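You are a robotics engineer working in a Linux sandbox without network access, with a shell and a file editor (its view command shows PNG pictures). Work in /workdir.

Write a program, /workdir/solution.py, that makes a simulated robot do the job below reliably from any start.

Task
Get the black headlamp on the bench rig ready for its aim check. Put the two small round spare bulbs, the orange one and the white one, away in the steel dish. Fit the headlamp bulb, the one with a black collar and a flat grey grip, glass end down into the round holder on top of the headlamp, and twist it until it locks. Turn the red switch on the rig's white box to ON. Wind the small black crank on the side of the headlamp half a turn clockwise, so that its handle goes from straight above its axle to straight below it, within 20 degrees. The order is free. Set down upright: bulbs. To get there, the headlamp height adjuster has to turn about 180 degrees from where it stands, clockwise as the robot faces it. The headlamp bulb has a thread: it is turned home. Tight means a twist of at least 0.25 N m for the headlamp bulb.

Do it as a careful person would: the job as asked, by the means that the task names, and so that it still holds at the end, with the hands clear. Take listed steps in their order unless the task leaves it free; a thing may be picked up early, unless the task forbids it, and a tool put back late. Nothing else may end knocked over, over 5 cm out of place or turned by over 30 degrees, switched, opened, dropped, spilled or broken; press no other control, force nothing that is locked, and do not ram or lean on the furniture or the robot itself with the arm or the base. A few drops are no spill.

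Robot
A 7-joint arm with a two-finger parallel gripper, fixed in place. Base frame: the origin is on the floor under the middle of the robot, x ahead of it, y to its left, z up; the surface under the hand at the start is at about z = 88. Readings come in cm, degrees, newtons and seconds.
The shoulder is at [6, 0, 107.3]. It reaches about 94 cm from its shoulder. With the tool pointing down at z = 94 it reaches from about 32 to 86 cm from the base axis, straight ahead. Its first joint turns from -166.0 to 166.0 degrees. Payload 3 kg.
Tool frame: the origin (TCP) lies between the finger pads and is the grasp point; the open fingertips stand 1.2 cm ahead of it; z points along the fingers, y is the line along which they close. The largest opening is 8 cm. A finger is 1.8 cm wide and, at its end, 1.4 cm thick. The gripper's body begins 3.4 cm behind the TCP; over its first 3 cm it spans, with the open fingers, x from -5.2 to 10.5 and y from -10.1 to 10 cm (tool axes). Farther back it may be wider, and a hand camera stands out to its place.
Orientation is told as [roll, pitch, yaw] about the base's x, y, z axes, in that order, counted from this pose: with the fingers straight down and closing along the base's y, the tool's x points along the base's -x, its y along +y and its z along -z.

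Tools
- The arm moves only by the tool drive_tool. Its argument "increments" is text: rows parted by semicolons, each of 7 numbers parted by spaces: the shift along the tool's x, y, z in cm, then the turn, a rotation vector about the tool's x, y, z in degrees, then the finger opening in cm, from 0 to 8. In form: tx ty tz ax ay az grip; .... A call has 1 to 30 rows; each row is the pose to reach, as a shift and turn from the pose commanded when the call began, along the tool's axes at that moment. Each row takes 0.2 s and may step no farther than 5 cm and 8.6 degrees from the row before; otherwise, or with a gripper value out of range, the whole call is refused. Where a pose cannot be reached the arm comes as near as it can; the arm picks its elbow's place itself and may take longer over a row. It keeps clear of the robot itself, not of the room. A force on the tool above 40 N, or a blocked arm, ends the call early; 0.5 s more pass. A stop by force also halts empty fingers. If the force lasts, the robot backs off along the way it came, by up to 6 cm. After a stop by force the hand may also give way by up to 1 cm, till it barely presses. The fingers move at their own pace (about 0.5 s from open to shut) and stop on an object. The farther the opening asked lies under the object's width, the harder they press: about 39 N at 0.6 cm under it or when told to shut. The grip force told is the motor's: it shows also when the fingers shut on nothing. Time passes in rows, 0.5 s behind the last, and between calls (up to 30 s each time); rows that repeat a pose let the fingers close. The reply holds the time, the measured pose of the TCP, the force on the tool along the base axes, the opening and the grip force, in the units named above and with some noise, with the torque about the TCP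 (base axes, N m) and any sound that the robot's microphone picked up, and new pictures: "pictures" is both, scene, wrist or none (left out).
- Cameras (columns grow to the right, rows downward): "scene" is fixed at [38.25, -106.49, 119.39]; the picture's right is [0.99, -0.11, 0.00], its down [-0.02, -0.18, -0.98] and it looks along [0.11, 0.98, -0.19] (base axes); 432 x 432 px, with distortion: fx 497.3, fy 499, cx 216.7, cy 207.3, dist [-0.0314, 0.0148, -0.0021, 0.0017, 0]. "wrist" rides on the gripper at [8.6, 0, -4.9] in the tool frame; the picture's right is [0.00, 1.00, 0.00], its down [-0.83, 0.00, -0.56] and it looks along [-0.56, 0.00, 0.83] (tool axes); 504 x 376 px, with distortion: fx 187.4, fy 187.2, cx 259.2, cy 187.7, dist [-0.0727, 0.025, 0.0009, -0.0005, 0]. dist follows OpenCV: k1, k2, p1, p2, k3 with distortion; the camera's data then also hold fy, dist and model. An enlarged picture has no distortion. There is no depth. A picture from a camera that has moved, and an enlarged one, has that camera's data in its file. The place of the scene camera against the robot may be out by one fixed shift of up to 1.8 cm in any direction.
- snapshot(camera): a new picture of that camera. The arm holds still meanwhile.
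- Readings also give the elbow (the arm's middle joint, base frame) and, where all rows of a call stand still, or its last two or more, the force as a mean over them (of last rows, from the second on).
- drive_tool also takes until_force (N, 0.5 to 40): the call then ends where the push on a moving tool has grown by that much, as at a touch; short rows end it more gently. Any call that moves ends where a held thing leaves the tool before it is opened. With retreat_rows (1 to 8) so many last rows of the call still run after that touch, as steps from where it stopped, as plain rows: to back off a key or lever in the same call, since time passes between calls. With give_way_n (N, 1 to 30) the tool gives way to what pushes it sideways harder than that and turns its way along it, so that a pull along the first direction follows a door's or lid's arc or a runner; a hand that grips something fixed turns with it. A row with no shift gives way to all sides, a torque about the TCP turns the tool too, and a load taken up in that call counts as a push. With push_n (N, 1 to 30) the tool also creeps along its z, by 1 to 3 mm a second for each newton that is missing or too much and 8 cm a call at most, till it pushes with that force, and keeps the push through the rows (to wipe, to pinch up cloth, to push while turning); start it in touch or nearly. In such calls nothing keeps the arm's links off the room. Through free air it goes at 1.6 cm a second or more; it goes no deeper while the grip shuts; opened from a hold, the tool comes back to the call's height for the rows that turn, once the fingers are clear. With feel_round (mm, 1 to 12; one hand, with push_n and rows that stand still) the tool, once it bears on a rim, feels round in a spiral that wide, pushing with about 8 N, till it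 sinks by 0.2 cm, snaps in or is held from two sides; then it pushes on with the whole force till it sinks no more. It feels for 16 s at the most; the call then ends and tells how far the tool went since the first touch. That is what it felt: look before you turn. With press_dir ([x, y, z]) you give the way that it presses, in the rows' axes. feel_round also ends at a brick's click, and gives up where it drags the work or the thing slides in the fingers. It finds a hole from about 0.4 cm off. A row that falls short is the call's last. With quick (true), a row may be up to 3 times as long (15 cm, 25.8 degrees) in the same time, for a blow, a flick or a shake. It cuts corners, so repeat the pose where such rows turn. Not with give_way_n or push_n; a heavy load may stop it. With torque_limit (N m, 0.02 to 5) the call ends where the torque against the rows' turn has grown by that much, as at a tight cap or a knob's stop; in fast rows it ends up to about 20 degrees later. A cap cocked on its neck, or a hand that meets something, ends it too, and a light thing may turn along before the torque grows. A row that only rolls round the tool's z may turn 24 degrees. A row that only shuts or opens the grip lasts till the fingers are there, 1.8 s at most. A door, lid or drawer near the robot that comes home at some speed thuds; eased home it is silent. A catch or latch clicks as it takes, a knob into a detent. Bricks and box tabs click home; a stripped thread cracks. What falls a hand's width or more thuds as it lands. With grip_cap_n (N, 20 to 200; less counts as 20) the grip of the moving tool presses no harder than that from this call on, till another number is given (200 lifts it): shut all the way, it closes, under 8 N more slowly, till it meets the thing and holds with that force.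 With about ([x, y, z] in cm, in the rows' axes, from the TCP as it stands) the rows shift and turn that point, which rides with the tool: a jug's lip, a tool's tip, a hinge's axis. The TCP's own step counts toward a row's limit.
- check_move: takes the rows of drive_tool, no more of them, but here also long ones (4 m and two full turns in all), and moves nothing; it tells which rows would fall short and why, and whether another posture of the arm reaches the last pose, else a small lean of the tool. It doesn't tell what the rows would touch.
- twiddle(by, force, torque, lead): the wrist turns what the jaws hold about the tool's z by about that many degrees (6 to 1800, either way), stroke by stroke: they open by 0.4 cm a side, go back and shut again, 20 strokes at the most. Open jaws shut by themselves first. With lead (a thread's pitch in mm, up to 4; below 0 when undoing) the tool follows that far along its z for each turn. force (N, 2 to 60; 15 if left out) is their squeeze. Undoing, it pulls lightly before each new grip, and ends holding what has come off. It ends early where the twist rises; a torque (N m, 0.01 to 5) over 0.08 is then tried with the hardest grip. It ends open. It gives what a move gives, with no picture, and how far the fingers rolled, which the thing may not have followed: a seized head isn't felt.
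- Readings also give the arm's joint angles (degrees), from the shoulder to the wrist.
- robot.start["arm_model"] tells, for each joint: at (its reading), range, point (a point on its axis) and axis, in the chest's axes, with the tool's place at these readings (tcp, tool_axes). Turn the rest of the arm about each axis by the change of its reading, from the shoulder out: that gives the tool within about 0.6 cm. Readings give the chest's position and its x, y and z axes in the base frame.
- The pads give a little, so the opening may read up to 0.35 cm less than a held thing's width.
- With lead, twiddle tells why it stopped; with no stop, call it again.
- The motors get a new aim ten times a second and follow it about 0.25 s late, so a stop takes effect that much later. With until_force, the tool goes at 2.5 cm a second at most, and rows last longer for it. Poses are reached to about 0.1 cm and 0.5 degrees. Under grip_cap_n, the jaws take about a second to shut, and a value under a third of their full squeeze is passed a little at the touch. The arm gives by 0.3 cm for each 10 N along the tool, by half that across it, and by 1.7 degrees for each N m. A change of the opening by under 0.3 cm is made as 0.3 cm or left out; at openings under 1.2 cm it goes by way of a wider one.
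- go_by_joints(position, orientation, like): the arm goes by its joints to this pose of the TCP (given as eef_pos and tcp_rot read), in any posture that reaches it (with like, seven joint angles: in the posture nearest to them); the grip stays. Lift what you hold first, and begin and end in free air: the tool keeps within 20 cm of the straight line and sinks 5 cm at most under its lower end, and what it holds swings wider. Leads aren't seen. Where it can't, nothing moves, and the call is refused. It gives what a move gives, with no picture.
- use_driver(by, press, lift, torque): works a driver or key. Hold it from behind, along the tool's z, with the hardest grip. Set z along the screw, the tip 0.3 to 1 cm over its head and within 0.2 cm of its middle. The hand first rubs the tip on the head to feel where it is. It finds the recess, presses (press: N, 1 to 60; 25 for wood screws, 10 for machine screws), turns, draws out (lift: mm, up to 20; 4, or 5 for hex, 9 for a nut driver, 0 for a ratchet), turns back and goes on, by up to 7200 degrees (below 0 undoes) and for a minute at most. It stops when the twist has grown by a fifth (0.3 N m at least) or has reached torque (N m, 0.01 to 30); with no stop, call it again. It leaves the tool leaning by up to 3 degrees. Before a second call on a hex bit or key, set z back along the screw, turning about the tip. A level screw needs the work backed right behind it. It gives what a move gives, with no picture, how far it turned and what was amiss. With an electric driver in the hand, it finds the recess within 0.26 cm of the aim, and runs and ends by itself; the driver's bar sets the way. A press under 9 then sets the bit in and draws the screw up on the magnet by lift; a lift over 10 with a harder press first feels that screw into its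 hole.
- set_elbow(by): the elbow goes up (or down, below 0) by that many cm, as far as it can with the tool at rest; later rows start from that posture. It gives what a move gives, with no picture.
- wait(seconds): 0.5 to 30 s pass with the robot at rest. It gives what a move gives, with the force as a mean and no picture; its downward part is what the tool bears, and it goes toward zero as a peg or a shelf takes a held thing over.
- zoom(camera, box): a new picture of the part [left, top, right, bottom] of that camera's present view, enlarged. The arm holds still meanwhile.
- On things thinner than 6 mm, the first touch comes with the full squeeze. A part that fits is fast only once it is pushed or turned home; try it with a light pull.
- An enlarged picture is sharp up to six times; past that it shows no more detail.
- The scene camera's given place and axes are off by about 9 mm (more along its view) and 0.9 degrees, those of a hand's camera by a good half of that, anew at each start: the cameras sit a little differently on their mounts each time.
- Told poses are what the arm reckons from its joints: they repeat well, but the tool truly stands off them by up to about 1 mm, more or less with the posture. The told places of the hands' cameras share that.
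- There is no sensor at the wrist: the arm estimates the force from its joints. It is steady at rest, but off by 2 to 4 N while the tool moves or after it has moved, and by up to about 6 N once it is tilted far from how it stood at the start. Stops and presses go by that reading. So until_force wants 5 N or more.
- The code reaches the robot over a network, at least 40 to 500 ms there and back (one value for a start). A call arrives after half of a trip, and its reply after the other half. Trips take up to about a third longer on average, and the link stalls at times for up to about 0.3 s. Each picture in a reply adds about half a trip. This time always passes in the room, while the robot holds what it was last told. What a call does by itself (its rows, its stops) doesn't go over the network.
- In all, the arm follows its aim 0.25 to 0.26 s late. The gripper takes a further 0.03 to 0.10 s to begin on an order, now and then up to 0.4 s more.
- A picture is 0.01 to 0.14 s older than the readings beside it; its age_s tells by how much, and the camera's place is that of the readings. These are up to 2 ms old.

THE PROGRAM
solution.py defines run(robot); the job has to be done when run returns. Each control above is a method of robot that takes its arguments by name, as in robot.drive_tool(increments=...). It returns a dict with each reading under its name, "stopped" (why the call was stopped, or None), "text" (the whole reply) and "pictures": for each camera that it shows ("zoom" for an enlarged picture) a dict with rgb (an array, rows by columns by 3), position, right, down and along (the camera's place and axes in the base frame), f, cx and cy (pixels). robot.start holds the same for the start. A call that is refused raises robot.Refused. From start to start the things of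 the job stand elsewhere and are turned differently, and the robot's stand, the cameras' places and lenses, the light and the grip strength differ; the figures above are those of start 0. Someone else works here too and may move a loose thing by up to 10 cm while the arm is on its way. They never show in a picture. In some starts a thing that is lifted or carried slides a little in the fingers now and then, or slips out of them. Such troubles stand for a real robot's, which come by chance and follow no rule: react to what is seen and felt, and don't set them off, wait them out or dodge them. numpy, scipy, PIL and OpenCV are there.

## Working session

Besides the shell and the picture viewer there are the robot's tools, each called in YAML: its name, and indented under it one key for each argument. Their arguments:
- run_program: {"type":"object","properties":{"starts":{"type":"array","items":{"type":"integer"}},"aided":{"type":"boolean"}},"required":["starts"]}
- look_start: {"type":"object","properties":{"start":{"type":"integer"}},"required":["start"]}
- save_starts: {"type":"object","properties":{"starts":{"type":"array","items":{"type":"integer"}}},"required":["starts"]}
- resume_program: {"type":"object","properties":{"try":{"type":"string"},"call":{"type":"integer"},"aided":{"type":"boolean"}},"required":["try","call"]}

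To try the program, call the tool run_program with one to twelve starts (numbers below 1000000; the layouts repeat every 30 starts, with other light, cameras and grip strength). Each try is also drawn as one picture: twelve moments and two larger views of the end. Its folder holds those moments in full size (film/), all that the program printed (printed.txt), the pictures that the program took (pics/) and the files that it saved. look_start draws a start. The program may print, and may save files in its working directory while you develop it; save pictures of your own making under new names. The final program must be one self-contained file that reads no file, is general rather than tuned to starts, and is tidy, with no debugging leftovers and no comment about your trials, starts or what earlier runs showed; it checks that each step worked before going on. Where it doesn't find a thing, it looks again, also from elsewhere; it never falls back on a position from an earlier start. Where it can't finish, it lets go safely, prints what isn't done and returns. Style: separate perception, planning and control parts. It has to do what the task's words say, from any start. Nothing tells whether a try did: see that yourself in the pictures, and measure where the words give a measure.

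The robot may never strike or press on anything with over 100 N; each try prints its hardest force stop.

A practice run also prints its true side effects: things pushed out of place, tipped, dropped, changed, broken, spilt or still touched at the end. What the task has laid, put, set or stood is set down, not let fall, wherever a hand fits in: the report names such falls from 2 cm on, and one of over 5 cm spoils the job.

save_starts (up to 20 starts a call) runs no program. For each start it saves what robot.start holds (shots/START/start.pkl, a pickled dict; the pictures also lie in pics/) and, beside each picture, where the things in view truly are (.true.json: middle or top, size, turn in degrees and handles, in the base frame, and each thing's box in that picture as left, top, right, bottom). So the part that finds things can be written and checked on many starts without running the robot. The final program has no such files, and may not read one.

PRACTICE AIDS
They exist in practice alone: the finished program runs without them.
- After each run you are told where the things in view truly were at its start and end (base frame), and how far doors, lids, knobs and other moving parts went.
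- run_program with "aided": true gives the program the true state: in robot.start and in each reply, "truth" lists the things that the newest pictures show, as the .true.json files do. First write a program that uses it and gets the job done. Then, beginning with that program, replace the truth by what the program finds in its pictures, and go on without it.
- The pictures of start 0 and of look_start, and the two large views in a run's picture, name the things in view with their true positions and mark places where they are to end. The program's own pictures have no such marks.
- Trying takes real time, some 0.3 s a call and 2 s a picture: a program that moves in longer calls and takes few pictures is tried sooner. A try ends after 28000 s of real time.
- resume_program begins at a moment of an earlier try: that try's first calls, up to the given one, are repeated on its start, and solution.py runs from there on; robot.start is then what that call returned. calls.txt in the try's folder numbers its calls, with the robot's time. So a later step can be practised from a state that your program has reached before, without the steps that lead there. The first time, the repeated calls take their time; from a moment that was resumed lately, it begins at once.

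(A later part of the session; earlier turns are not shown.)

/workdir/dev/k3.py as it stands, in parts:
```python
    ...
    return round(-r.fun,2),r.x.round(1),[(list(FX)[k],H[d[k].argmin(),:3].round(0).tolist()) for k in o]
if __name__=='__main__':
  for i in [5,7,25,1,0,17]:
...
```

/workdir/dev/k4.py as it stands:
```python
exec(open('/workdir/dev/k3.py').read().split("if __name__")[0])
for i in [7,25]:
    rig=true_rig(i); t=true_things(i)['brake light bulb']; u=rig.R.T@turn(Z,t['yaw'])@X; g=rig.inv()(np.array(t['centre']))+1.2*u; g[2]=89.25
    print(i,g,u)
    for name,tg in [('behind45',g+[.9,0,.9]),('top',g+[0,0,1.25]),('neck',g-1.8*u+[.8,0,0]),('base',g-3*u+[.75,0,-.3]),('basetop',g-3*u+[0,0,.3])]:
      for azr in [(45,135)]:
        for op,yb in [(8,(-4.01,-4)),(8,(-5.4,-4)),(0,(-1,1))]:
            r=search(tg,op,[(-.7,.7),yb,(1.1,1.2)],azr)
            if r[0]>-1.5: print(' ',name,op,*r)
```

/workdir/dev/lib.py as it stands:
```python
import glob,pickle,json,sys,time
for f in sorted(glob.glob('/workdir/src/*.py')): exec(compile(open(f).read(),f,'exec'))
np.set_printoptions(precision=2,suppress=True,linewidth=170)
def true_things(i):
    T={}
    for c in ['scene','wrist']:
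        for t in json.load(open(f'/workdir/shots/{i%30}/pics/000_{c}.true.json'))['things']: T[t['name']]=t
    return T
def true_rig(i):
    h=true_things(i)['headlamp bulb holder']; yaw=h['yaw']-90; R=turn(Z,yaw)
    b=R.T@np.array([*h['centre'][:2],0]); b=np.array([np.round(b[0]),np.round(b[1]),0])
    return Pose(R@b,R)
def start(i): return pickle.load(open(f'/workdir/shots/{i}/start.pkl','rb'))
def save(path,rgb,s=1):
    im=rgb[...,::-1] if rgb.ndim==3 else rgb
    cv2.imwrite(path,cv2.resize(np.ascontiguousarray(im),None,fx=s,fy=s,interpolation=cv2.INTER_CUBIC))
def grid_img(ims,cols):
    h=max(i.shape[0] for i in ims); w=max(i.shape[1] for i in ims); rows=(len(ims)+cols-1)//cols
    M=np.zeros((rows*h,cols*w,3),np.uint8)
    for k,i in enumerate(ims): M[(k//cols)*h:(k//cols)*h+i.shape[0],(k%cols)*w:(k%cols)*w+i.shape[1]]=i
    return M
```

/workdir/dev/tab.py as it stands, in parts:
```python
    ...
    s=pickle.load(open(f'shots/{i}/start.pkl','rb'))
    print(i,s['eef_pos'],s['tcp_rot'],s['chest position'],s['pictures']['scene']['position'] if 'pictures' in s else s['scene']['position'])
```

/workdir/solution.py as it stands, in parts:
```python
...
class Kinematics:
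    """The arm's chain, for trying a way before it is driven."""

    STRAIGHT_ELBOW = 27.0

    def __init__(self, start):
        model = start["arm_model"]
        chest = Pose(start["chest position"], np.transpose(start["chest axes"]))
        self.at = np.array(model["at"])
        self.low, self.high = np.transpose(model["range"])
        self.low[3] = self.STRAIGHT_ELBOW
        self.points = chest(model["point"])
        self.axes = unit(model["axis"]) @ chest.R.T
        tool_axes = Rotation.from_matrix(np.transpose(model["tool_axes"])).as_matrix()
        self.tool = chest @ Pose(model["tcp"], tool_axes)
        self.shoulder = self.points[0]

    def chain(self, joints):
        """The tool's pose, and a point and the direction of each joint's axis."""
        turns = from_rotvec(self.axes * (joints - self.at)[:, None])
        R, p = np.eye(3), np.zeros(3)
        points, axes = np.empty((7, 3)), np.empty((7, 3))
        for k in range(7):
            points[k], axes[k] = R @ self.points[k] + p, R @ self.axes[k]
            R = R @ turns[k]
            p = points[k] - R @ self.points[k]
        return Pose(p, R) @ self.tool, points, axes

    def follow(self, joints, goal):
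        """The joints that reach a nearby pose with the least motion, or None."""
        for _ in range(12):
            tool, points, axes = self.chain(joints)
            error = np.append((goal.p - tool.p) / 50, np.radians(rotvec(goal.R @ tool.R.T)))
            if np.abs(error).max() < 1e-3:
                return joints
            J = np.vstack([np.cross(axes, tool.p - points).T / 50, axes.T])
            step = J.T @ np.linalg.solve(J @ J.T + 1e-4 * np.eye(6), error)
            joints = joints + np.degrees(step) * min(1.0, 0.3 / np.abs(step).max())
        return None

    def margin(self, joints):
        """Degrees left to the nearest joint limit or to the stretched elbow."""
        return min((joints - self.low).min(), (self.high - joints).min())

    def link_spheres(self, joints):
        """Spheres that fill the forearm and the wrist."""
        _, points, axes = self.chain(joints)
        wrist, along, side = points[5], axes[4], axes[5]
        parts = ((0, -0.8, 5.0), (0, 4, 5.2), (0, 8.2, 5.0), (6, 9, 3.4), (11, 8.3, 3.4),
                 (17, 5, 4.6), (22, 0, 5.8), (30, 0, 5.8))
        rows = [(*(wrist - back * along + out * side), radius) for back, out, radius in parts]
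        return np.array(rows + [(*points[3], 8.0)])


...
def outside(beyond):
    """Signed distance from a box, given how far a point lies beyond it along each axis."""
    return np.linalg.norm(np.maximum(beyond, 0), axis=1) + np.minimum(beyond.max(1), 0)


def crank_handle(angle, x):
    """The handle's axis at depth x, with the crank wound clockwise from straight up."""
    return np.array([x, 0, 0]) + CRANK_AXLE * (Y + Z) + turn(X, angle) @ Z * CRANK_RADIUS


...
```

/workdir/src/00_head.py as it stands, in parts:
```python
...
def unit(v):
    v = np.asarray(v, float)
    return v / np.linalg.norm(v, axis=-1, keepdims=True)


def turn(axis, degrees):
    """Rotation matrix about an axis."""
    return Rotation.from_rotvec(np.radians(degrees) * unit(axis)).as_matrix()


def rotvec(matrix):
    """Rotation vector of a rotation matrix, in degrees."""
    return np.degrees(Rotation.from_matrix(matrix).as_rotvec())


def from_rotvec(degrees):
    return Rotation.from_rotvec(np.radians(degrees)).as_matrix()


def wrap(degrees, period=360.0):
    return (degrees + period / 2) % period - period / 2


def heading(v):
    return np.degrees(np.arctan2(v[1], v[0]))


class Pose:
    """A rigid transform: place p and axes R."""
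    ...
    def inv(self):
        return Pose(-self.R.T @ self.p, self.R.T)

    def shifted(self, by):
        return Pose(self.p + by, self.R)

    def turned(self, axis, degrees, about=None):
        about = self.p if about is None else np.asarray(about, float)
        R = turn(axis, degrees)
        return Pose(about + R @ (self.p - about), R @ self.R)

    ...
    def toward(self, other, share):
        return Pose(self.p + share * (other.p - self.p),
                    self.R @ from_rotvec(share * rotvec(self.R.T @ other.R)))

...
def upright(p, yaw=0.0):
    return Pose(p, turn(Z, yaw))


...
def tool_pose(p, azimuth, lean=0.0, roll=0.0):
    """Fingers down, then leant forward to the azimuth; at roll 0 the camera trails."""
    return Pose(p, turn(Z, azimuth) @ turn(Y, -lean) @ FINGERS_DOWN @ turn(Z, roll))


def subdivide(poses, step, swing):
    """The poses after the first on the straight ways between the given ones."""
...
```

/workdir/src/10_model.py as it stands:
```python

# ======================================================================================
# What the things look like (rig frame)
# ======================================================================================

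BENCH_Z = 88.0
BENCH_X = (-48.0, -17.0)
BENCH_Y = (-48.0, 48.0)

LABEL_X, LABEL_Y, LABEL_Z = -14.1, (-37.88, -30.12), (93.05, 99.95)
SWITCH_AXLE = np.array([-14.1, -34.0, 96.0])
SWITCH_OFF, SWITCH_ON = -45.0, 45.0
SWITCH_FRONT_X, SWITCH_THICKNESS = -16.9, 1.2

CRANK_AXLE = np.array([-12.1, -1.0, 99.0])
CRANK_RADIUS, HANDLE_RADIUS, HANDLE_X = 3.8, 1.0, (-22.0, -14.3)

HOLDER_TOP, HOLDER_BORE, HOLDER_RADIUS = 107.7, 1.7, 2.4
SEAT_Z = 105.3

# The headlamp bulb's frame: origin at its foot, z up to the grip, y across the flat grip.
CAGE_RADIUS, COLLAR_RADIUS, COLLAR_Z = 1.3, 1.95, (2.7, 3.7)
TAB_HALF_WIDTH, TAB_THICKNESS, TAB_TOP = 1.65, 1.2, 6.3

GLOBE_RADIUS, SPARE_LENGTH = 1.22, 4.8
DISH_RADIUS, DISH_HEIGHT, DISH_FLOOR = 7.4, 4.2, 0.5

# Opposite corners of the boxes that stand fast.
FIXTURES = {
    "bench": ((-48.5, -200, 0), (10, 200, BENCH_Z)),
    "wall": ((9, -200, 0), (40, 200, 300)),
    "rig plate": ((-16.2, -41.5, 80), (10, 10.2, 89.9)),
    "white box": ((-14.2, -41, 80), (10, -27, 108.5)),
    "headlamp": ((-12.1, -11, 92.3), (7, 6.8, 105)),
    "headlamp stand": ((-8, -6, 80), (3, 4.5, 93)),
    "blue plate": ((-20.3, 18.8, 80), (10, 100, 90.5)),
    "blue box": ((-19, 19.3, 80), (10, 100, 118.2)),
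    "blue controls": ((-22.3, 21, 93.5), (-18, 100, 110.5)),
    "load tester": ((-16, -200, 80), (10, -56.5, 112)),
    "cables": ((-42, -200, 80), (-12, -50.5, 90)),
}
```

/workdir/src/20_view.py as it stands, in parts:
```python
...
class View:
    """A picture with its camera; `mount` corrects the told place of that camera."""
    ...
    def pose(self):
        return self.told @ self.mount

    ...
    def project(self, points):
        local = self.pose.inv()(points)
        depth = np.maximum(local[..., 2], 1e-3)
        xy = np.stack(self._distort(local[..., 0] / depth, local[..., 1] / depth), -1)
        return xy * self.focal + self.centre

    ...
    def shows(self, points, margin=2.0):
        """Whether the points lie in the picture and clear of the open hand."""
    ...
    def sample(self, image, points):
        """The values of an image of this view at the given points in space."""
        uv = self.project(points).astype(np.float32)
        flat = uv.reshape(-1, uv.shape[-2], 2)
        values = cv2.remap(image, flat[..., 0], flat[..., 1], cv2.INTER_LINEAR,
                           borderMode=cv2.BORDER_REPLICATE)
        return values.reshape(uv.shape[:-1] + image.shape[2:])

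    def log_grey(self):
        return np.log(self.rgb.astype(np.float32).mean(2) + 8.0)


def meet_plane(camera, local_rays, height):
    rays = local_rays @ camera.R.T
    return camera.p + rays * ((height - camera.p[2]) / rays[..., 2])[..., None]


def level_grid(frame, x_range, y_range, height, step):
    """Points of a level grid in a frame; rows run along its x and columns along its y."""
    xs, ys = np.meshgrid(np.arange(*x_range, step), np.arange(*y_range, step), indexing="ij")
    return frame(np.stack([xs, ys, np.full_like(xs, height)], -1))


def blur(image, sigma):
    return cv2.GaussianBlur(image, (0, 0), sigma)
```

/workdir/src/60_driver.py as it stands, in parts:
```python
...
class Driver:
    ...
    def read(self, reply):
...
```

```bash
cd /workdir
cat > dev/r0.py <<'E'
exec(open('/workdir/dev/lib.py').read())
P={'blue':[-10,19.7,110],'bluetop':[-8,30,118],'bluefront':[-19,24,116.5],'white':[-14.2,-34,107],'whitetop':[-5,-34,108.5],'lamptop':[-6,2,105],'lampfront':[-12,-7,99],'yellow':[-14.1,-31,94],'red':[-16.9,-34,96],'bench':[-30,-45,88]}
for n,p in P.items():
    r=[]
    for i in range(30):
        s=start(i); rig=true_rig(i)
        for c in['wrist']:
            v=View(s['pictures'][c],hand_in_view=c=='wrist'); q=rig(np.array([p],float))
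            if v.shows(q)[0]:
                im=np.log(v.rgb.astype(np.float32)+8); x=v.sample(im,q)[0]
                r.append([x[0]-x[1],x[2]-x[1],x.mean()-np.median(im)])
    print(n,len(r),np.percentile(r,[15,50,85],axis=0).T.round(2).tolist() if r else '')
print([round(start(i)['eef_pos'][2]) for i in range(30)])
print(true_things(0)['brake light bulb'],true_things(0)['headlamp bulb'],true_things(0)['steel parts dish'],true_things(0).keys())
E
python dev/r0.py
```

```text
blue 6 [[-0.32, -0.28, -0.23], [0.21, 0.24, 0.27], [-0.4, -0.33, -0.24]]
bluetop 2 [[-0.34, -0.33, -0.31], [0.25, 0.27, 0.29], [-0.27, -0.23, -0.19]]
bluefront 4 [[-0.38, -0.29, -0.14], [0.1, 0.27, 0.33], [-0.59, -0.47, -0.38]]
white 10 [[-0.05, -0.01, 0.02], [-0.08, -0.03, -0.01], [-0.39, 0.11, 0.53]]
whitetop 4 [[-0.0, 0.01, 0.02], [-0.08, -0.06, -0.05], [0.46, 0.55, 0.56]]
lamptop 14 [[-0.04, -0.01, 0.02], [-0.11, -0.09, -0.04], [-0.82, -0.77, -0.66]]
lampfront 21 [[-0.05, -0.02, 0.02], [-0.09, -0.05, -0.01], [-1.16, -1.09, -0.69]]
yellow 22 [[0.1, 0.13, 0.17], [-1.41, -1.21, -0.66], [-0.17, -0.07, 0.12]]
red 21 [[0.42, 1.04, 1.44], [-0.32, -0.17, -0.12], [-0.58, -0.37, 0.04]]
bench 21 [[-0.04, -0.01, 0.02], [-0.07, -0.05, -0.03], [-0.04, 0.05, 0.21]]
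[124, 132, 129, 128, 127, 129, 127, 123, 129, 124, 132, 126, 127, 128, 132, 133, 128, 129, 129, 134, 124, 132, 125, 128, 134, 125, 128, 133, 125, 132]
{'name': 'brake light bulb', 'centre': [64.3, -1.9, 89.2], 'size': [4.8, 2.4, 2.5], 'yaw': 85.0, 'tilt': 0, 'foot_top_z': [88.0, 90.5], 'box': [327, 173, 347, 184]} {'name': 'headlamp bulb', 'centre': [50.0, -20.0, 91.1], 'size': [3.9, 3.9, 6.3], 'yaw': -90.0, 'tilt': 0, 'foot_top_z': [88.0, 94.3], 'box': [256, 110, 276, 132]} {'name': 'steel parts dish', 'centre': [48.9, -34.2, 90.1], 'size': [15.0, 14.6, 4.2], 'yaw': -159.0, 'tilt': 0, 'foot_top_z': [88.0, 92.2], 'box': [150, 72, 231, 154]} dict_keys(['indicator bulb', 'steel parts dish', 'brake light bulb', 'headlamp bulb holder', 'headlamp rig switch', 'headlamp height adjuster', 'headlamp bulb', 'headlamp reflector', 'alternator load dial'])
```

```bash
cd /workdir; python - <<'E'
import re
s=open('src/10_model.py').read()
new='''

# ======================================================================================
# What the things look like (rig frame)
# ======================================================================================

BENCH_Z = 88.0
BENCH_X = (-48.0, -17.0)
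BENCH_Y = (-48.0, 48.0)

LABEL_X, LABEL_Y, LABEL_Z = -14.1, (-37.88, -30.12), (93.05, 99.95)
SWITCH_AXLE = np.array([-14.1, -34.0, 96.0])
SWITCH_OFF, SWITCH_ON = -45.0, 45.0
SWITCH_FRONT_X, SWITCH_THICKNESS = -16.9, 1.06

CRANK_AXLE = np.array([-12.1, -1.0, 99.0])
CRANK_RADIUS, HANDLE_RADIUS, HANDLE_X = 3.8, 1.08, (-22.0, -14.3)

HOLDER_TOP, HOLDER_BORE, HOLDER_RADIUS = 107.7, 1.7, 2.4
SEAT_Z = 105.3

# The headlamp bulb's frame: origin at its foot, z up to the grip, y across the flat grip.
CAGE_RADIUS, COLLAR_RADIUS, COLLAR_Z = 1.3, 1.95, (2.7, 3.7)
TAB_HALF_WIDTH, TAB_THICKNESS, TAB_TOP = 1.65, 1.2, 6.3

GLOBE_RADIUS, SPARE_LENGTH = 1.22, 4.8
DISH_RADIUS, DISH_HEIGHT, DISH_FLOOR = 7.4, 4.2, 0.5

# Opposite corners of the boxes that stand fast.
FIXTURES = {
    "bench": ((-48.5, -200, 0), (10, 200, BENCH_Z)),
    "wall": ((9, -200, 0), (40, 200, 300)),
    "rig plate": ((-16.1, -41.5, 80), (10, 11.1, 89.9)),
    "white box": ((-14.2, -41, 90), (4, -27, 108.5)),
    "headlamp": ((-12, -11, 92.3), (6, 7, 105)),
    "headlamp stand": ((-8, -6, 80), (3, 4.5, 93)),
    "blue plate": ((-20, 19.3, 80), (10, 100, 90.4)),
    "blue box": ((-19, 19.7, 90), (6, 50, 118)),
    "blue controls": ((-22.3, 21, 93.5), (-18, 50, 110.5)),
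    "belt drive": ((-27, 42, 88), (10, 100, 114)),
    "load tester": ((-16, -200, 80), (10, -56.5, 112)),
    "cables": ((-42, -200, 80), (-12, -50.5, 90)),
}
'''
open('src/10_model.py','w').write(new)
s=open('src/20_view.py').read()
s=s.replace('''        uv = self.project(points).astype(np.float32)
        flat = uv.reshape(-1, uv.shape[-2], 2)
        values = cv2.remap(image, flat[..., 0], flat[..., 1], cv2.INTER_LINEAR,
                           borderMode=cv2.BORDER_REPLICATE)
        return values.reshape(uv.shape[:-1] + image.shape[2:])

    def log_grey(self):
        return np.log(self.rgb.astype(np.float32).mean(2) + 8.0)
''','''        uv = self.project(points).astype(np.float32)
        flat = uv.reshape(-1, uv.shape[-2], 2)
        values = cv2.remap(image, flat[..., 0], flat[..., 1], cv2.INTER_LINEAR,
                           borderMode=cv2.BORDER_REPLICATE)
        return values.reshape(uv.shape[:-1] + image.shape[2:])

    def log_grey(self):
        return np.log(self.rgb.astype(np.float32).mean(2) + 8.0)

    def colour(self, name):
        """How well each pixel fits a colour, from -1 to 1."""
        red, green, blue = np.moveaxis(np.log(self.rgb.astype(np.float32) + 8.0), -1, 0)
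        light = self.log_grey() - np.median(self.log_grey())
        fits = {"blue": lambda: blue - red - 0.25,
                "red": lambda: red - green - 0.55,
                "yellow": lambda: np.minimum(green - blue - 0.45, 0.4 - red + green),
                "white": lambda: np.minimum(light - 0.1, 0.3 - np.abs(red - blue)),
                "black": lambda: -light - 0.45}
        return np.clip(fits[name]() / 0.2, -1, 1)
''')
s+='''

def climb(score, guesses, spread, rounds=7, count=240):
    """The parameters that score best, sought ever closer round the best guesses so far."""
    random = np.random.default_rng(0)
    tries = np.atleast_2d(guesses).astype(float)
    for k in range(rounds + 1):
        scores = np.concatenate([score(part) for part in np.array_split(tries, len(tries) // 2000 + 1)])
        order = np.argsort(-scores)[:8]
        best, top = tries[order], scores[order[0]]
        noise = random.normal(size=(count, tries.shape[1])) * np.multiply(spread, 0.6 ** k)
        tries = np.vstack([best, best[np.arange(count) % len(best)] + noise])
    return best[0], top


def swung(points, yaws):
    """The points turned about z, once for each yaw."""
    return np.einsum("mij,nj->mni", from_rotvec(np.outer(yaws, Z)), points)
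'''
open('src/20_view.py','w').write(s)
E
cat > src/24_rig.py <<'E'


# ---- The rig ---------------------------------------------------------------------------

def box_faces(low, high, count):
    """Points spread over the top and the four sides of a box, and their normals."""
    low, high = np.array(low, float), np.array(high, float)
    shares = np.linspace(0.08, 0.92, count)
    points, normals = [], []
    for axis, end in ((0, 0), (0, 1), (1, 0), (1, 1), (2, 1)):
        for pair in itertools.product(shares, shares):
            points.append(low + np.insert(pair, axis, end) * (high - low))
            normals.append(np.eye(3)[axis] * (2 * end - 1))
    return np.array(points), np.array(normals)


def rig_paint():
    """Patches of the rig: colour, weight, points and normals."""
    label = np.array([(LABEL_X, y, z) for y in np.add(LABEL_Y, (0.8, -0.8))
                      for z in np.linspace(LABEL_Z[0] + 0.7, LABEL_Z[1] - 0.7, 3)])
    knob = SWITCH_AXLE - np.outer((0.8, 1.6, 2.4), X)
    return [("white", 1.0, *box_faces(*FIXTURES["white box"], 3)),
            ("black", 1.5, *box_faces(*FIXTURES["headlamp"], 3)),
            ("blue", 1.0, *box_faces(*FIXTURES["blue box"], 3)),
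            ("yellow", 2.0, label, np.tile(-X, (6, 1))),
            ("red", 3.0, knob, np.zeros((3, 3)))]


def find_rig(views, near=None):
    """The rig's rough pose from the colours of its boxes, and how well they fit."""
    patches = [(view, blur(view.colour(colour), 1.5), *rest)
               for view in views for colour, *rest in rig_paint()]

    def score(tries):
        total = np.zeros(len(tries))
        for view, image, weight, points, normals in patches:
            points = swung(points, tries[:, 2]) + (tries * (1, 1, 0))[:, None]
            facing = np.sum(unit(view.pose.p - points) * swung(normals, tries[:, 2]), -1)
            seen = view.shows(points) * (facing >= 0)
            total += weight * np.sum(view.sample(image, points) * seen, 1)
        return total

    if near is None:
        guesses = [(*(distance * turn(Z, bearing)[:2, 0]), bearing + slant)
                   for bearing in range(-165, 166, 5) for distance in range(55, 106, 6)
                   for slant in range(-60, 61, 10)]
    else:
        guesses = [(*near.p[:2], heading(near.R[:, 0]))]
    (x, y, yaw), fit = climb(score, guesses, (2.5, 2.5, 4.0))
    return upright((x, y, 0), yaw), fit
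E
cat > dev/r1.py <<'E'
exec(open('/workdir/dev/lib.py').read())
for i in range(30):
    s=start(i); rig=true_rig(i); vs=[View(s['pictures'][c],hand_in_view=c=='wrist') for c in['wrist','scene']]
    t=time.time(); r,f=find_rig(vs); e=rig.inv()@r
    print(i,e([-15,-10,0])[:2]-[-15,-10],round(heading(e.R[:,0]),1),round(f),round(time.time()-t,1))
E
python dev/r1.py
```

```text
0 [3.96 4.32] -3.9 47 0.8
1 [0.74 0.15] 0.0 44 0.8
2 [13.01  2.45] 64.4 41 0.8
3 [13.48  4.13] 33.7 21 0.8
4 [0.08 0.26] 0.9 62 0.8
5 [2.14 1.02] 0.1 61 0.8
6 [0.83 2.15] 2.3 45 0.8
7 [-0.75  0.58] 2.6 65 0.8
8 [4.31 0.2 ] -7.9 35 0.8
9 [2.99 3.83] -0.7 49 0.8
10 [2.43 0.14] -3.4 61 0.8
11 [19.07 -0.09] 63.5 40 0.8
12 [ 1.5 -1.1] 1.0 62 0.8
13 [12.82  2.14] 15.6 36 0.8
14 [5.81 6.25] -5.1 76 0.8
15 [3.38 2.61] 0.7 68 0.8
16 [ 1.41 -0.29] -0.7 47 0.8
17 [ 6.13 -3.28] -2.4 48 0.8
18 [1.27 4.12] -2.2 43 0.8
19 [14.74  6.86] 12.5 45 0.8
20 [5.05 4.04] -4.3 56 0.8
21 [3.59 6.91] -2.7 46 0.8
22 [2.92 0.01] -4.7 44 0.8
23 [ 25.57 -11.92] 24.4 13 0.8
24 [4.7  3.67] 6.2 41 0.8
25 [ 2.25 -0.17] 1.2 73 0.8
26 [1.86 0.13] -3.1 35 0.8
27 [2.12 4.12] -1.8 29 0.8
28 [  0.44 -62.73] -60.1 27 0.8
29 [9.78 3.9 ] 1.1 39 0.8
```

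```bash
cd /workdir; cat > dev/r2.py <<'E'
exec(open('/workdir/dev/lib.py').read())
ims=[]
for i in map(int,sys.argv[1:]):
    s=start(i); rig=true_rig(i); vs=[View(s['pictures'][c],hand_in_view=c=='wrist') for c in['wrist','scene']]
    for v in vs:
        im=v.rgb.copy()
        for col,w,P,N in rig_paint():
            P=rig(P); N=N@rig.R.T; ok=v.shows(P)&(np.sum((v.pose.p-P)*N,-1)>=0); val=v.sample(blur(v.colour(col),1.5),P)
            for uv,x in zip(v.project(P)[ok],val[ok]): cv2.circle(im,tuple(uv.round().astype(int).tolist()),2,(0,255,0) if x>.3 else (255,0,255) if x<-.3 else (255,255,0),-1)
        ims.append(im)
save('dev/m1.png',grid_img(ims,4))
E
python dev/r2.py 2 3 11 23 28 14
```

```text
(no output)
```

View /workdir/dev/m1.png

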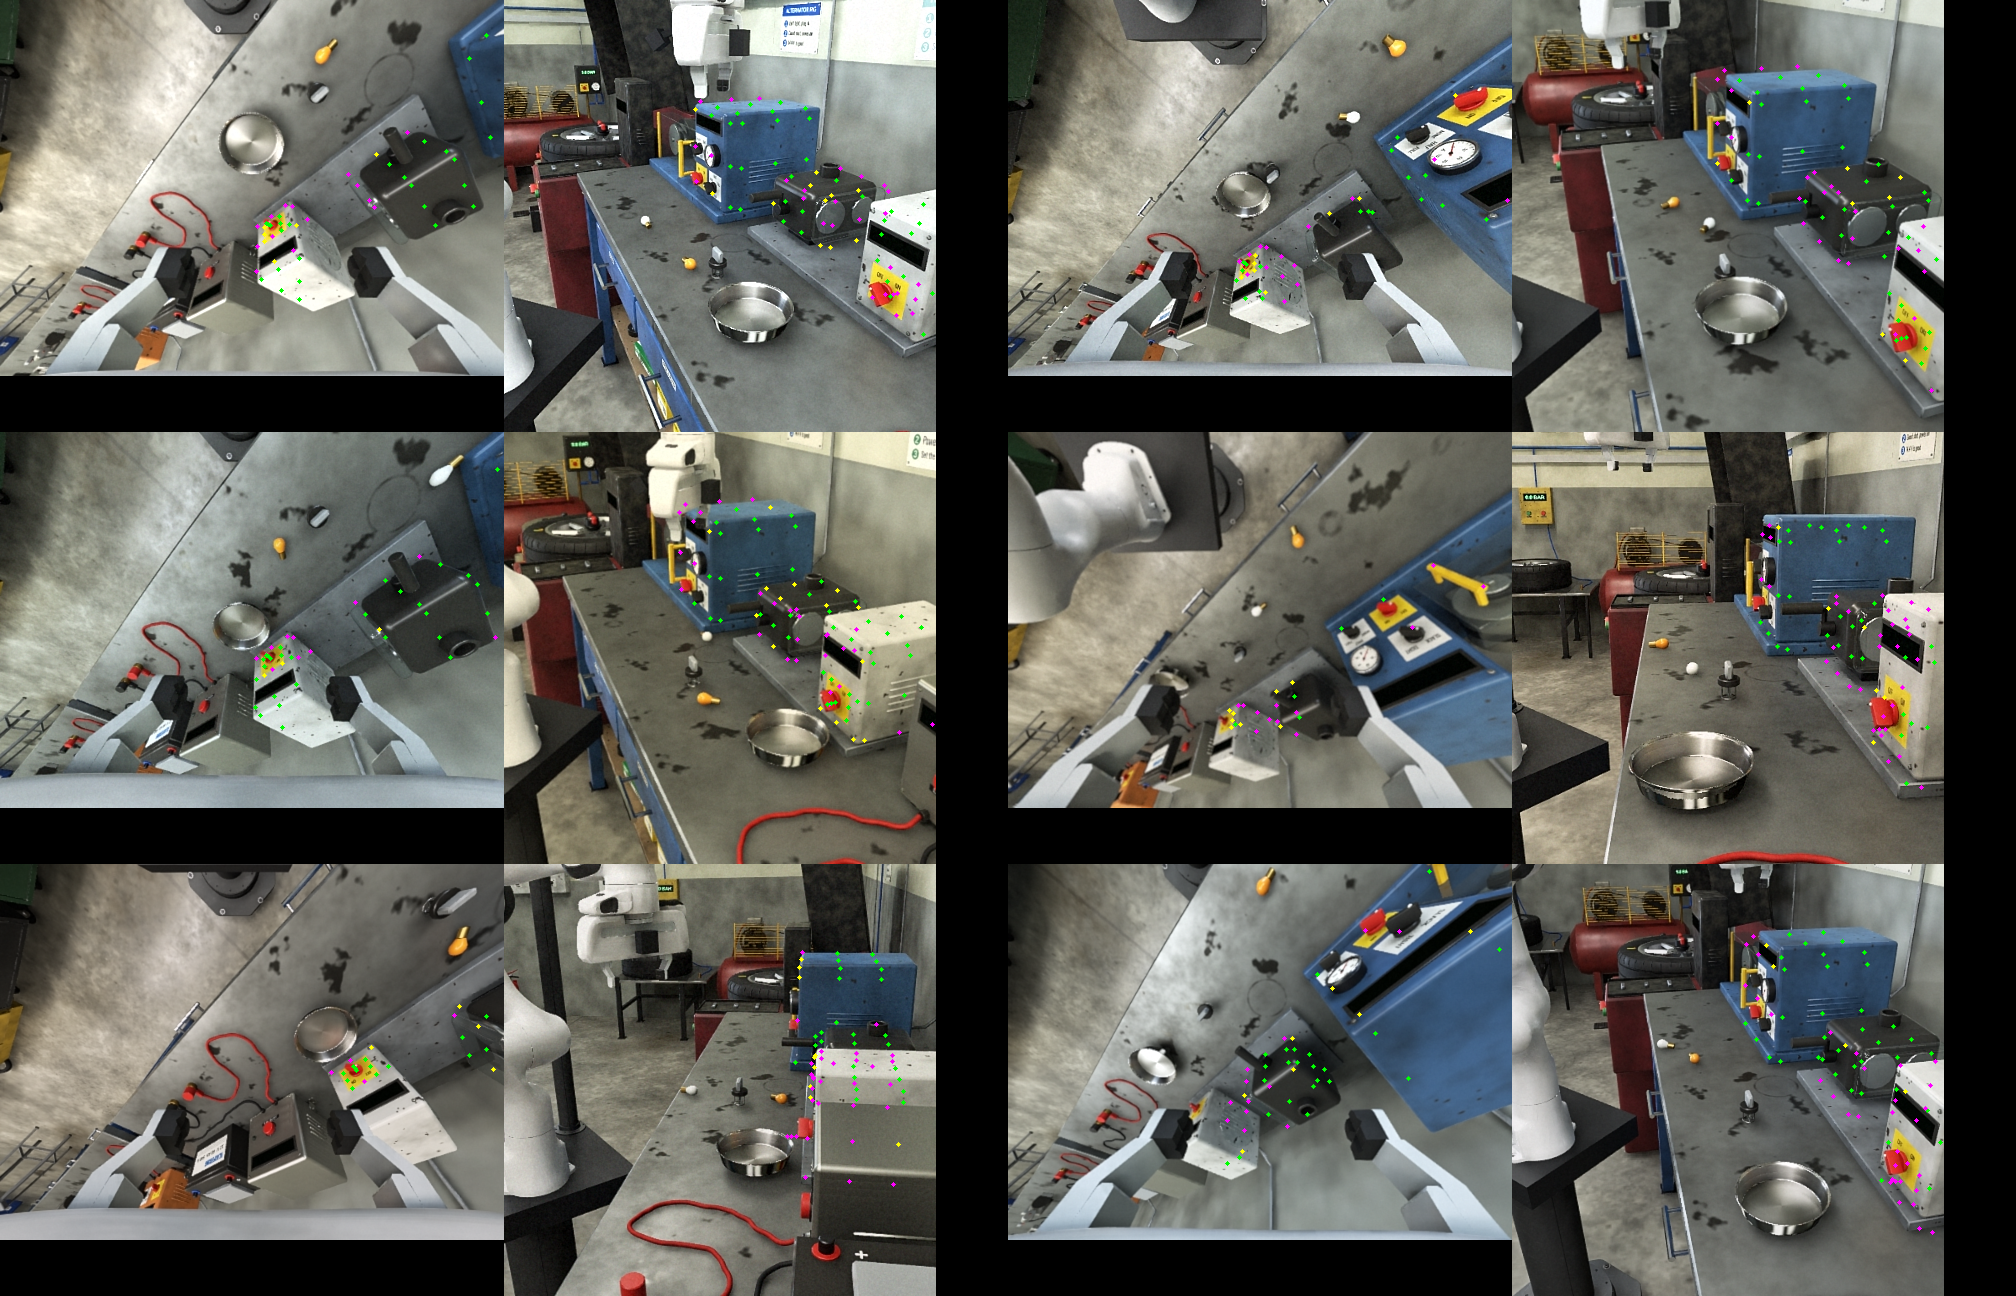

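```bash
cd /workdir; cat > src/40_arm.py <<'E'


# ======================================================================================
# Planning
# ======================================================================================

def finger_spheres(opening):
    """Rows of x, y, z and radius, in the tool frame, that fill the fingers."""
    parts = ((0.45, 0.75, 0.5), (0.95, 0.75, 0.5), (0.7, -0.1, 0.65),
             (1.1, -1.2, 0.65), (1.7, -2.2, 0.65), (1.9, -3.1, 0.7))
    return np.array([(x, side * (opening / 2 + out), z, radius)
                     for side in (-1, 1) for x in (-0.45, 0.45) for out, z, radius in parts])


def hand_spheres():
    """The same for the gripper's body, its camera and the flange."""
    rows = [(x, y, -4.9, 1.5) for x in (-0.7, 0.7) for y in np.linspace(-8.6, 8.6, 13)]
    rows += [(0, y, z, radius) for z, radius in ((-6.6, 2.6), (-8.6, 3.0))
             for y in np.linspace(radius - 10.3, 10.3 - radius, 8)]
    rows += [(-4.5, y, z, 0.85) for y in (-1.9, 0, 1.9) for z in (-5.2, -7.6)]
    rows += [(*(turn(Y, 34) @ corner + (9.25, 0, -6.5)), 0.55)
             for corner in itertools.product((-0.8, 0.8), repeat=3)]
    rows += [(7.2, 0, -7.5, 0.8), (5.8, 0, -8.2, 0.8), (4.4, 0, -8.9, 0.8)]
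    rows += [(0, 0, z, 4.6) for z in (-13.5, -17, -20.7, -24.5)]
    rows += [(x, y, z, radius) for x in (-2.1, 0, 2.1)
             for y, z, radius in ((-5.6, -12.7, 2.1), (-7.8, -12.2, 1.5))]
    return np.array(rows + [(0, 8.6, -10.2, 2.0)])


HAND = hand_spheres()
NO_LOAD = np.empty((0, 4))


def placed(spheres, poses):
    """The spheres at each of the poses."""
    centres = np.array([pose(spheres[:, :3]) for pose in poses])
    return np.dstack([centres, np.broadcast_to(spheres[:, 3], centres.shape[:2])])


def outside(beyond):
    """Signed distance from a box, given how far a point lies beyond it along each axis."""
    return np.linalg.norm(np.maximum(beyond, 0), axis=-1) + np.minimum(beyond.max(-1), 0)


class Kinematics:
    """The arm's chain, for trying a way before it is driven."""

    STRAIGHT_ELBOW = 27.0

    def __init__(self, start):
        model = start["arm_model"]
        chest = Pose(start["chest position"], np.transpose(start["chest axes"]))
        self.at = np.array(model["at"])
        self.low, self.high = np.transpose(model["range"])
        self.low[3] = self.STRAIGHT_ELBOW
        self.points = chest(model["point"])
        self.axes = unit(model["axis"]) @ chest.R.T
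        tool_axes = Rotation.from_matrix(np.transpose(model["tool_axes"])).as_matrix()
        self.tool = chest @ Pose(model["tcp"], tool_axes)
        self.shoulder = self.points[0]

    def chain(self, joints):
        """The tool's pose, and a point and the direction of each joint's axis."""
        turns = from_rotvec(self.axes * (joints - self.at)[:, None])
        R, p = np.eye(3), np.zeros(3)
        points, axes = np.empty((7, 3)), np.empty((7, 3))
        for k in range(7):
            points[k], axes[k] = R @ self.points[k] + p, R @ self.axes[k]
            R = R @ turns[k]
            p = points[k] - R @ self.points[k]
        return Pose(p, R) @ self.tool, points, axes

    def jacobian(self, joints):
        tool, points, axes = self.chain(joints)
        return tool, np.vstack([np.cross(axes, tool.p - points).T / 50, axes.T])

    def follow(self, joints, goal):
        """The joints that reach a nearby pose with the least motion, or None."""
        for _ in range(12):
            tool, J = self.jacobian(joints)
            error = np.append((goal.p - tool.p) / 50, np.radians(rotvec(goal.R @ tool.R.T)))
            if np.abs(error).max() < 1e-3:
                return joints
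            step = J.T @ np.linalg.solve(J @ J.T + 1e-4 * np.eye(6), error)
            joints = joints + np.degrees(step) * min(1.0, 0.3 / np.abs(step).max())
        return None

    def track(self, joints, poses):
        """The joints at each of the poses in turn, or None if one is out of reach."""
        track = []
        for pose in poses:
            joints = self.follow(joints, pose)
            if joints is None or self.margin(joints) < 0:
                return None
            track.append(joints)
        return track

    def plain_posture(self, goal):
        """Joints for a pose with the elbow up over the arm's plane, or None."""
        joints = np.array([heading(goal.p - self.shoulder), -10, 0, 110, 0, 80, 0])
        tool = self.chain(joints)[0]
        joints[6] -= wrap(heading(goal.R[:, 1]) - heading(tool.R[:, 1]))
        for pose in subdivide([self.chain(joints)[0], goal], 10, 15):
            joints = self.follow(joints, pose)
            if joints is None:
                return None
        middle = (self.low[6] + self.high[6]) / 2
        return np.append(joints[:6], middle + wrap(joints[6] - middle))

    def swivels(self, joints, goal, steps=5):
        """These joints, then others for the same pose with the elbow ever farther out."""
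        yield joints
        way = np.linalg.svd(self.jacobian(joints)[1])[2][-1]
        fronts = [(joints, way), (joints, -way)]
        for _ in range(steps):
            reached, fronts = fronts, []
            for joints, last_way in reached:
                way = np.linalg.svd(self.jacobian(joints)[1])[2][-1]
                way *= np.sign(way @ last_way)
                joints = self.follow(joints + 20 * way, goal)
                if joints is not None:
                    fronts.append((joints, way))
                    yield joints

    def margin(self, joints):
        """Degrees left to the nearest joint limit or to the stretched elbow."""
        return min((joints - self.low).min(), (self.high - joints).min())

    def link_spheres(self, joints):
        """Spheres that fill the forearm and the wrist."""
        _, points, axes = self.chain(joints)
        wrist, along, side = points[5], axes[4], axes[5]
        parts = ((0, -0.8, 5.0), (0, 4, 5.2), (0, 8.2, 5.0), (6, 9, 3.4), (11, 8.3, 3.4),
                 (17, 5, 4.6), (22, 0, 5.8), (30, 0, 5.8))
        rows = [(*(wrist - back * along + out * side), radius) for back, out, radius in parts]
        return np.array(rows + [(*points[3], 8.0)])


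def crank_handle(angle, x):
    """The handle's axis at depth x, with the crank wound clockwise from straight up."""
    return x * X + CRANK_AXLE * (Y + Z) + CRANK_RADIUS * turn(X, angle)[:, 2]


class Room:
    """The obstacles round the rig: boxes, and tubes given as (frame, bore, radius, length)."""

    def __init__(self, rig, shoulder):
        self.rig = rig
        self.tubes = {"holder": (Pose((0, 0, 100)), 0.0, HOLDER_RADIUS, HOLDER_TOP - 100),
                      "switch": (Pose(SWITCH_AXLE, turn(Y, -90)), 0.0, 2.0, 2.9),
                      "hub": (Pose(CRANK_AXLE, turn(Y, -90)), 0.0, 1.35, 2.9)}
        self.put("robot", shoulder * (X + Y), 10.0, shoulder[2] + 6)
        self.set_crank(0.0)

    def set_crank(self, angle):
        root = crank_handle(angle, CRANK_AXLE[0])
        self.tubes["handle"] = (Pose(root, turn(Y, -90)), 0.0, HANDLE_RADIUS, root[0] - HANDLE_X[0])

    def put(self, name, foot, radius, height, bore=0.0):
        self.tubes[name] = (Pose(self.rig.inv()(foot)), bore, radius, height)

    def remove(self, name):
        self.tubes.pop(name, None)

    def gaps(self, spheres, ignore=()):
        """The distance of each sphere from each obstacle."""
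        centres, radii = self.rig.inv()(spheres[..., :3]), spheres[..., 3]
        gaps = {}
        for name, (low, high) in FIXTURES.items():
            if name not in ignore:
                gaps[name] = outside(np.maximum(low - centres, centres - high)) - radii
        for name, (frame, bore, radius, length) in self.tubes.items():
            if name not in ignore:
                x, y, z = np.moveaxis(frame.inv()(centres), -1, 0)
                r = np.hypot(x, y)
                beyond = np.stack([np.maximum(r - radius, bore - r if bore else -radius),
                                   np.maximum(-z, z - length)], -1)
                gaps[name] = outside(beyond) - radii
        return gaps

    def clearance(self, spheres, ignore=()):
        """The least gap within each set of spheres."""
        return np.min([gap.min(-1) for gap in self.gaps(spheres, ignore).values()], 0)

    def hides(self, eye, points):
        """Whether one of the big boxes lies between a camera and each point."""
        eye, points = self.rig.inv()(eye), self.rig.inv()(points)
        hidden = np.zeros(points.shape[:-1], bool)
        for name in ("white box", "headlamp", "blue box"):
            low, high = ((np.array(corner) - eye) / (points - eye + 1e-9) for corner in FIXTURES[name])
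            enters, leaves = np.minimum(low, high).max(-1), np.maximum(low, high).min(-1)
            hidden |= (enters < leaves) & (enters < 1) & (leaves > 0)
        return hidden
E
cat > src/42_plan.py <<'E'


# ---- Choosing among manoeuvres, and the way to them ----------------------------------

@dataclass
class Leg:
    """Poses to go through, with the opening, the load and what these may touch."""
    poses: list
    opening: float
    touches: tuple = ()
    load: np.ndarray = None


@dataclass
class Manoeuvre:
    """Legs that begin at a stage in free air. The first pose of the second is the tightest."""
    stage: Pose
    legs: list
    cost: float = 0.0
    joints: np.ndarray = None
    clearance: float = 0.0


class Planner:
    """Tries motions on a model of the arm and the room."""

    LEAST_CLEARANCE, GOOD_CLEARANCE = 0.3, 1.5
    LEAST_MARGIN, GOOD_MARGIN = 4.0, 18.0

    def __init__(self, arm, room):
        self.arm, self.room = arm, room

    def hand_clearance(self, poses, opening, touches=(), load=None):
        """The clearance of the hand and its load at each pose."""
        front = np.vstack([finger_spheres(opening), NO_LOAD if load is None else load])
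        return np.minimum(self.room.clearance(placed(HAND, poses)),
                          self.room.clearance(placed(front, poses), touches))

    def link_clearance(self, track):
        return self.room.clearance(np.array([self.arm.link_spheres(q) for q in track])).min()

    def strain(self, clearance, margin=np.inf):
        """The cost of coming near things or joint limits."""
        if clearance < self.LEAST_CLEARANCE or margin < self.LEAST_MARGIN:
            return np.inf
        return (4 * max(self.GOOD_CLEARANCE - clearance, 0) ** 2
                + (max(self.GOOD_MARGIN - margin, 0) / 8) ** 2)

    def sweep(self, manoeuvre):
        """The poses along a manoeuvre, and the hand's least clearance there."""
        poses, clearance = [manoeuvre.stage], np.inf
        for leg in manoeuvre.legs:
            more = subdivide([poses[-1], *leg.poses], 1.5, 8.0)
            clearance = min(clearance, self.hand_clearance(more, leg.opening, leg.touches, leg.load).min())
            poses += more
        return poses, clearance

    def arm_strain(self, joints, poses):
        track = self.arm.track(joints, [*poses[:-1:2], poses[-1]])
        if track is None:
            return np.inf
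        return self.strain(self.link_clearance(track) - 0.3, min(map(self.arm.margin, track)))

    def posture(self, poses):
        """The best joints to begin these poses with, and their strain."""
        best, least = None, np.inf
        plain = self.arm.plain_posture(poses[0])
        for rank, joints in enumerate([] if plain is None else self.arm.swivels(plain, poses[0])):
            if least <= 0.1 * rank:
                break
            strain = 0.1 * rank + self.arm_strain(joints, poses)
            if strain < least:
                best, least = joints, strain
        return best, least

    def choose(self, manoeuvres, patience=20):
        """The manoeuvre of least cost and strain; they have to come by rising cost."""
        best, least, rated = None, np.inf, []

        def settle(bound):
            nonlocal best, least, patience
            rated.sort(key=lambda entry: entry[0])
            while rated and rated[0][0] <= bound and rated[0][0] < least - 0.2 and patience > 0:
                cost, manoeuvre, poses = rated.pop(0)
                manoeuvre.joints, strain = self.posture(poses)
                patience -= 1 if best else 0.25
                if cost + strain < least:
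                    best, least = manoeuvre, cost + strain

        for manoeuvre in manoeuvres:
            if manoeuvre.cost >= least - 0.2 or patience <= 0:
                break
            poses, manoeuvre.clearance = self.sweep(manoeuvre)
            rated.append((manoeuvre.cost + self.strain(manoeuvre.clearance), manoeuvre, poses))
            settle(manoeuvre.cost + 0.5)
        settle(1e3)
        return best

    def ways(self, start, goal):
        """Lists of poses from start to goal: straight, then ever farther round."""
        def drawn_back(pose, x, z):
            place = self.room.rig.inv()(pose.p)
            return Pose(self.room.rig([min(place[0], x), place[1], max(place[2], z)]), pose.R)

        swing = wrap(heading(goal.R[:, 1]) - heading(start.R[:, 1]))
        for x, z in ((np.inf, 0), (-32, 0), (-32, 100), (np.inf, 112), (-36, 110),
                     (np.inf, 122), (-40, 122), (np.inf, 132)):
            first, last = drawn_back(start, x, z), drawn_back(goal, x, z)
            for yaw in (swing, swing - np.copysign(360, swing)):
                unswung = last.turned(Z, -yaw)
                middle = [first.toward(unswung, share).turned(Z, share * yaw)
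                          for share in np.linspace(0, 1, 7)]
                yield [*middle, goal]

    def route(self, joints, start, goal, opening, load, floor):
        """A clear way that keeps the hand above `floor`, or None."""
        ends = self.hand_clearance([start, goal], opening, load=load).min()
        wanted = min(2.5, ends - 0.15)
        parts = np.vstack([HAND, finger_spheres(opening), NO_LOAD if load is None else load])

        def lowest(poses):
            spheres = placed(parts, poses)
            return (spheres[..., 2] - spheres[..., 3]).min()

        floor = min(floor, lowest([start, goal]) - 0.15)
        least_margin = min(self.LEAST_MARGIN + 4, self.arm.margin(joints) - 1)
        for way in self.ways(start, goal):
            poses = subdivide([start, *way], 3.0, 10.0)
            if self.hand_clearance(poses, opening, load=load).min() < wanted or lowest(poses) < floor:
                continue
            track = self.arm.track(joints, poses)
            if track and min(map(self.arm.margin, track)) > least_margin and self.link_clearance(track) > 2:
                return way
        return None
E
cat > src/44_moves.py <<'E'


# ---- The manoeuvres of the job -------------------------------------------------------

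def by_cost(options, cost):
    return sorted(((cost(*option), *option) for option in itertools.product(*options)))


def ways_out(rig, pose, rise):
    """Pairs of poses, the nearer first, by which to leave a place low on the bench."""
    back, out = -pose.R[:, 2], -rig.R[:, 0]
    yield 0.0, pose.shifted(3 * back), pose.shifted(rise * back / back[2])
    yield 0.2, pose.shifted(3 * Z), pose.shifted(rise * Z)
    yield 0.4, pose.shifted(2.7 * Z), pose.shifted(rise * Z + 7 * out)


def spare_spheres(bulb, tool):
    """A spare bulb as spheres in the tool frame."""
    rows = [(0, GLOBE_RADIUS), (-1.5, 0.9), (-2.9, 0.8)]
    return np.array([(*(tool.inv() @ bulb)(x * X), radius) for x, radius in rows])


def spare_grasps(planner, name, bulb):
    """Ways to take a spare bulb across its globe."""
    opening, touches = 2 * GLOBE_RADIUS + 1.5, ("bench", name)
    options = by_cost([(0, -10, 10, -20, 20), (0, 180), range(-40, 41, 10), (0, -8, 8, -16, 16)],
                      lambda skew, flip, lean, side: (skew / 14) ** 2 + (lean / 18) ** 2 + (side / 9) ** 2)
    grasps = []
    for _, skew, flip, lean, side in options:
        pose = tool_pose(bulb.p, heading(bulb.R[:, 0]) + skew + flip, lean)
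        pose = pose.turned(pose.R[:, 0], side)
        fingers = placed(finger_spheres(opening), [pose])[0]
        rise = bulb.p[2] - GLOBE_RADIUS + 0.3 - (fingers[:, 2] - fingers[:, 3]).min()
        grasps.append(pose.shifted(rise * pose.R[:, 2] / pose.R[2, 2]))
    roomy = planner.hand_clearance(grasps, opening, touches) > planner.LEAST_CLEARANCE + 0.1
    for (cost, *_), grasp in itertools.compress(zip(options, grasps), roomy):
        for extra, near, stage in ways_out(planner.room.rig, grasp, 8.0):
            yield Manoeuvre(stage, [Leg([near, grasp], opening, touches)], cost + extra)
E
cat > dev/p1.py <<'E'
exec(open('/workdir/dev/lib.py').read())
def world(i):
    s=start(i); K=Kinematics(s); rig=true_rig(i); T=true_things(i); room=Room(rig,K.shoulder)
    d=T['steel parts dish']['centre']; room.put('dish',[d[0],d[1],88],7.5,4.2,6.2); B={}
    for n in ['indicator bulb','brake light bulb']:
        t=T[n]; u=turn(Z,t['yaw'])@X; g=np.array(t['centre'])+1.2*u; g[2]=89.22; B[n]=upright(g,t['yaw']); room.put(n,[*t['centre'][:2],88],2.4,2.5)
    return K,rig,T,room,B,Planner(K,room)
if __name__=='__main__':
  for i in range(30):
    K,rig,T,room,B,pl=world(i)
    for n,b in B.items():
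        t=time.time(); m=pl.choose(spare_grasps(pl,n,b))
        if m is None or m.cost>0.3 or m.clearance<1.2: print(i,n[:5],rig.inv()(b.p)[:2],m and (round(m.cost,1),round(m.clearance,2),m.joints.round(),round(pl.posture(pl.sweep(m)[0])[1],1)),round(time.time()-t,1))
E
python dev/p1.py
```

```text
0 indic [-47.23  18.82] (0.3, np.float64(2.32), array([-49., -55.,  51., 164.,  50.,  74.,  32.]), np.float64(3.4)) 0.7
0 brake [-17.6  14.3] (1.6, np.float64(1.12), array([ -44.,   10.,   40.,  125.,    7.,   41., -104.]), np.float64(0.6)) 0.3
1 indic [-20.61  -7.54] (4.0, np.float64(0.95), array([ 49.,  -8.,  -3., 149.,  12.,  22., -83.]), 0.0) 0.2
1 brake [-10.72  13.3 ] None 0.1
5 brake [-18.63  17.68] (6.1, np.float64(0.69), array([ 51.,  41.,   4.,  82.,  16.,  25., -56.]), np.float64(0.0)) 0.1
6 brake [-31.2  19.2] (0.8, np.float64(2.0), array([ 17.,  -8.,  -4., 144.,  13.,  40., -76.]), 0.0) 0.1
7 brake [-10.21  17.42] None 0.1
8 brake [-21.69  15.78] (8.0, np.float64(1.38), array([ 76.,  10., -21., 130., -85.,  -4., -85.]), 0.0) 0.2
9 brake [-26.92  25.45] (2.5, np.float64(1.33), array([ 63.,  -4.,   5., 145., -23.,  21.,  65.]), 0.0) 0.1
10 brake [-24.68  -5.77] (0.3, np.float64(1.54), array([ 31.,   8.,  -2., 123.,  12.,  53.,  64.]), 0.0) 0.1
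11 brake [-21.23  15.38] (1.9, np.float64(1.36), array([ 28.,   1.,  23., 134.,  28.,  42., -93.]), 0.3) 0.2
13 indic [-28.29 -11.35] (0.3, np.float64(1.32), array([ 20.,   2.,   2., 130., -11.,  53., -54.]), 0.0) 0.1
13 brake [-40.03   6.6 ] (0.3, np.float64(2.32), array([ 39., -26.,   4., 159.,  -8.,  53., -46.]), np.float64(1.1)) 0.5
15 brake [-45.07   0.94] (0.3, np.float64(2.32), array([  74.,  -26.,   -4.,  159.,    8.,   53., -132.]), np.float64(1.1)) 0.7
16 brake [-27.1   21.17] (8.0, np.float64(1.2), array([ 60.,   0.,   9., 138., -57.,  25., -65.]), 0.0) 0.2
17 brake [-15.7   13.01] (5.2, np.float64(0.45), array([  15.,   17.,    0.,  115.,    4.,   32., -100.]), 0.0) 0.1
19 indic [-42.85  24.75] (0.3, np.float64(2.32), array([ 79., -20.,   3., 153.,  -7.,  54., -35.]), np.float64(0.1)) 0.3
19 brake [-29.99  38.93] (1.2, np.float64(1.16), array([ 83.,  -5.,  -1., 147.,   3.,  18.,  -6.]), 0.0) 0.1
21 indic [-19.74   4.12] (2.0, np.float64(0.85), array([ 57.,   9.,   4., 123., -30.,  46.,  75.]), 0.0) 0.2
22 indic [-21.87  -7.59] (0.3, np.float64(1.77), array([ -4.,  10.,  -1., 121.,  13.,  44., -70.]), 0.0) 0.1
24 indic [-30.29  19.67] (0.8, np.float64(1.37), array([ 49.,  -9.,   3., 146., -11.,  36.,  54.]), 0.0) 0.1
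25 brake [-7.64 12.28] None 0.1
26 indic [-30.24  20.78] (1.6, np.float64(1.14), array([ 57., -19.,   3., 158.,  -8.,  30.,  68.]), np.float64(0.1)) 0.1
28 indic [-21.54  -3.94] (4.1, np.float64(0.84), array([ 62.,   2.,   7., 137., -51.,  24., -85.]), 0.0) 0.2
29 indic [-41.94  10.29] (0.3, np.float64(2.34), array([ 55., -27.,   2., 160.,  -5.,  56., -26.]), np.float64(1.5)) 0.5
29 brake [-27.12   4.73] (0.0, np.float64(1.18), array([  44.,   -8.,    0.,  143.,    0.,   45., -169.]), 0.0) 0.1
```

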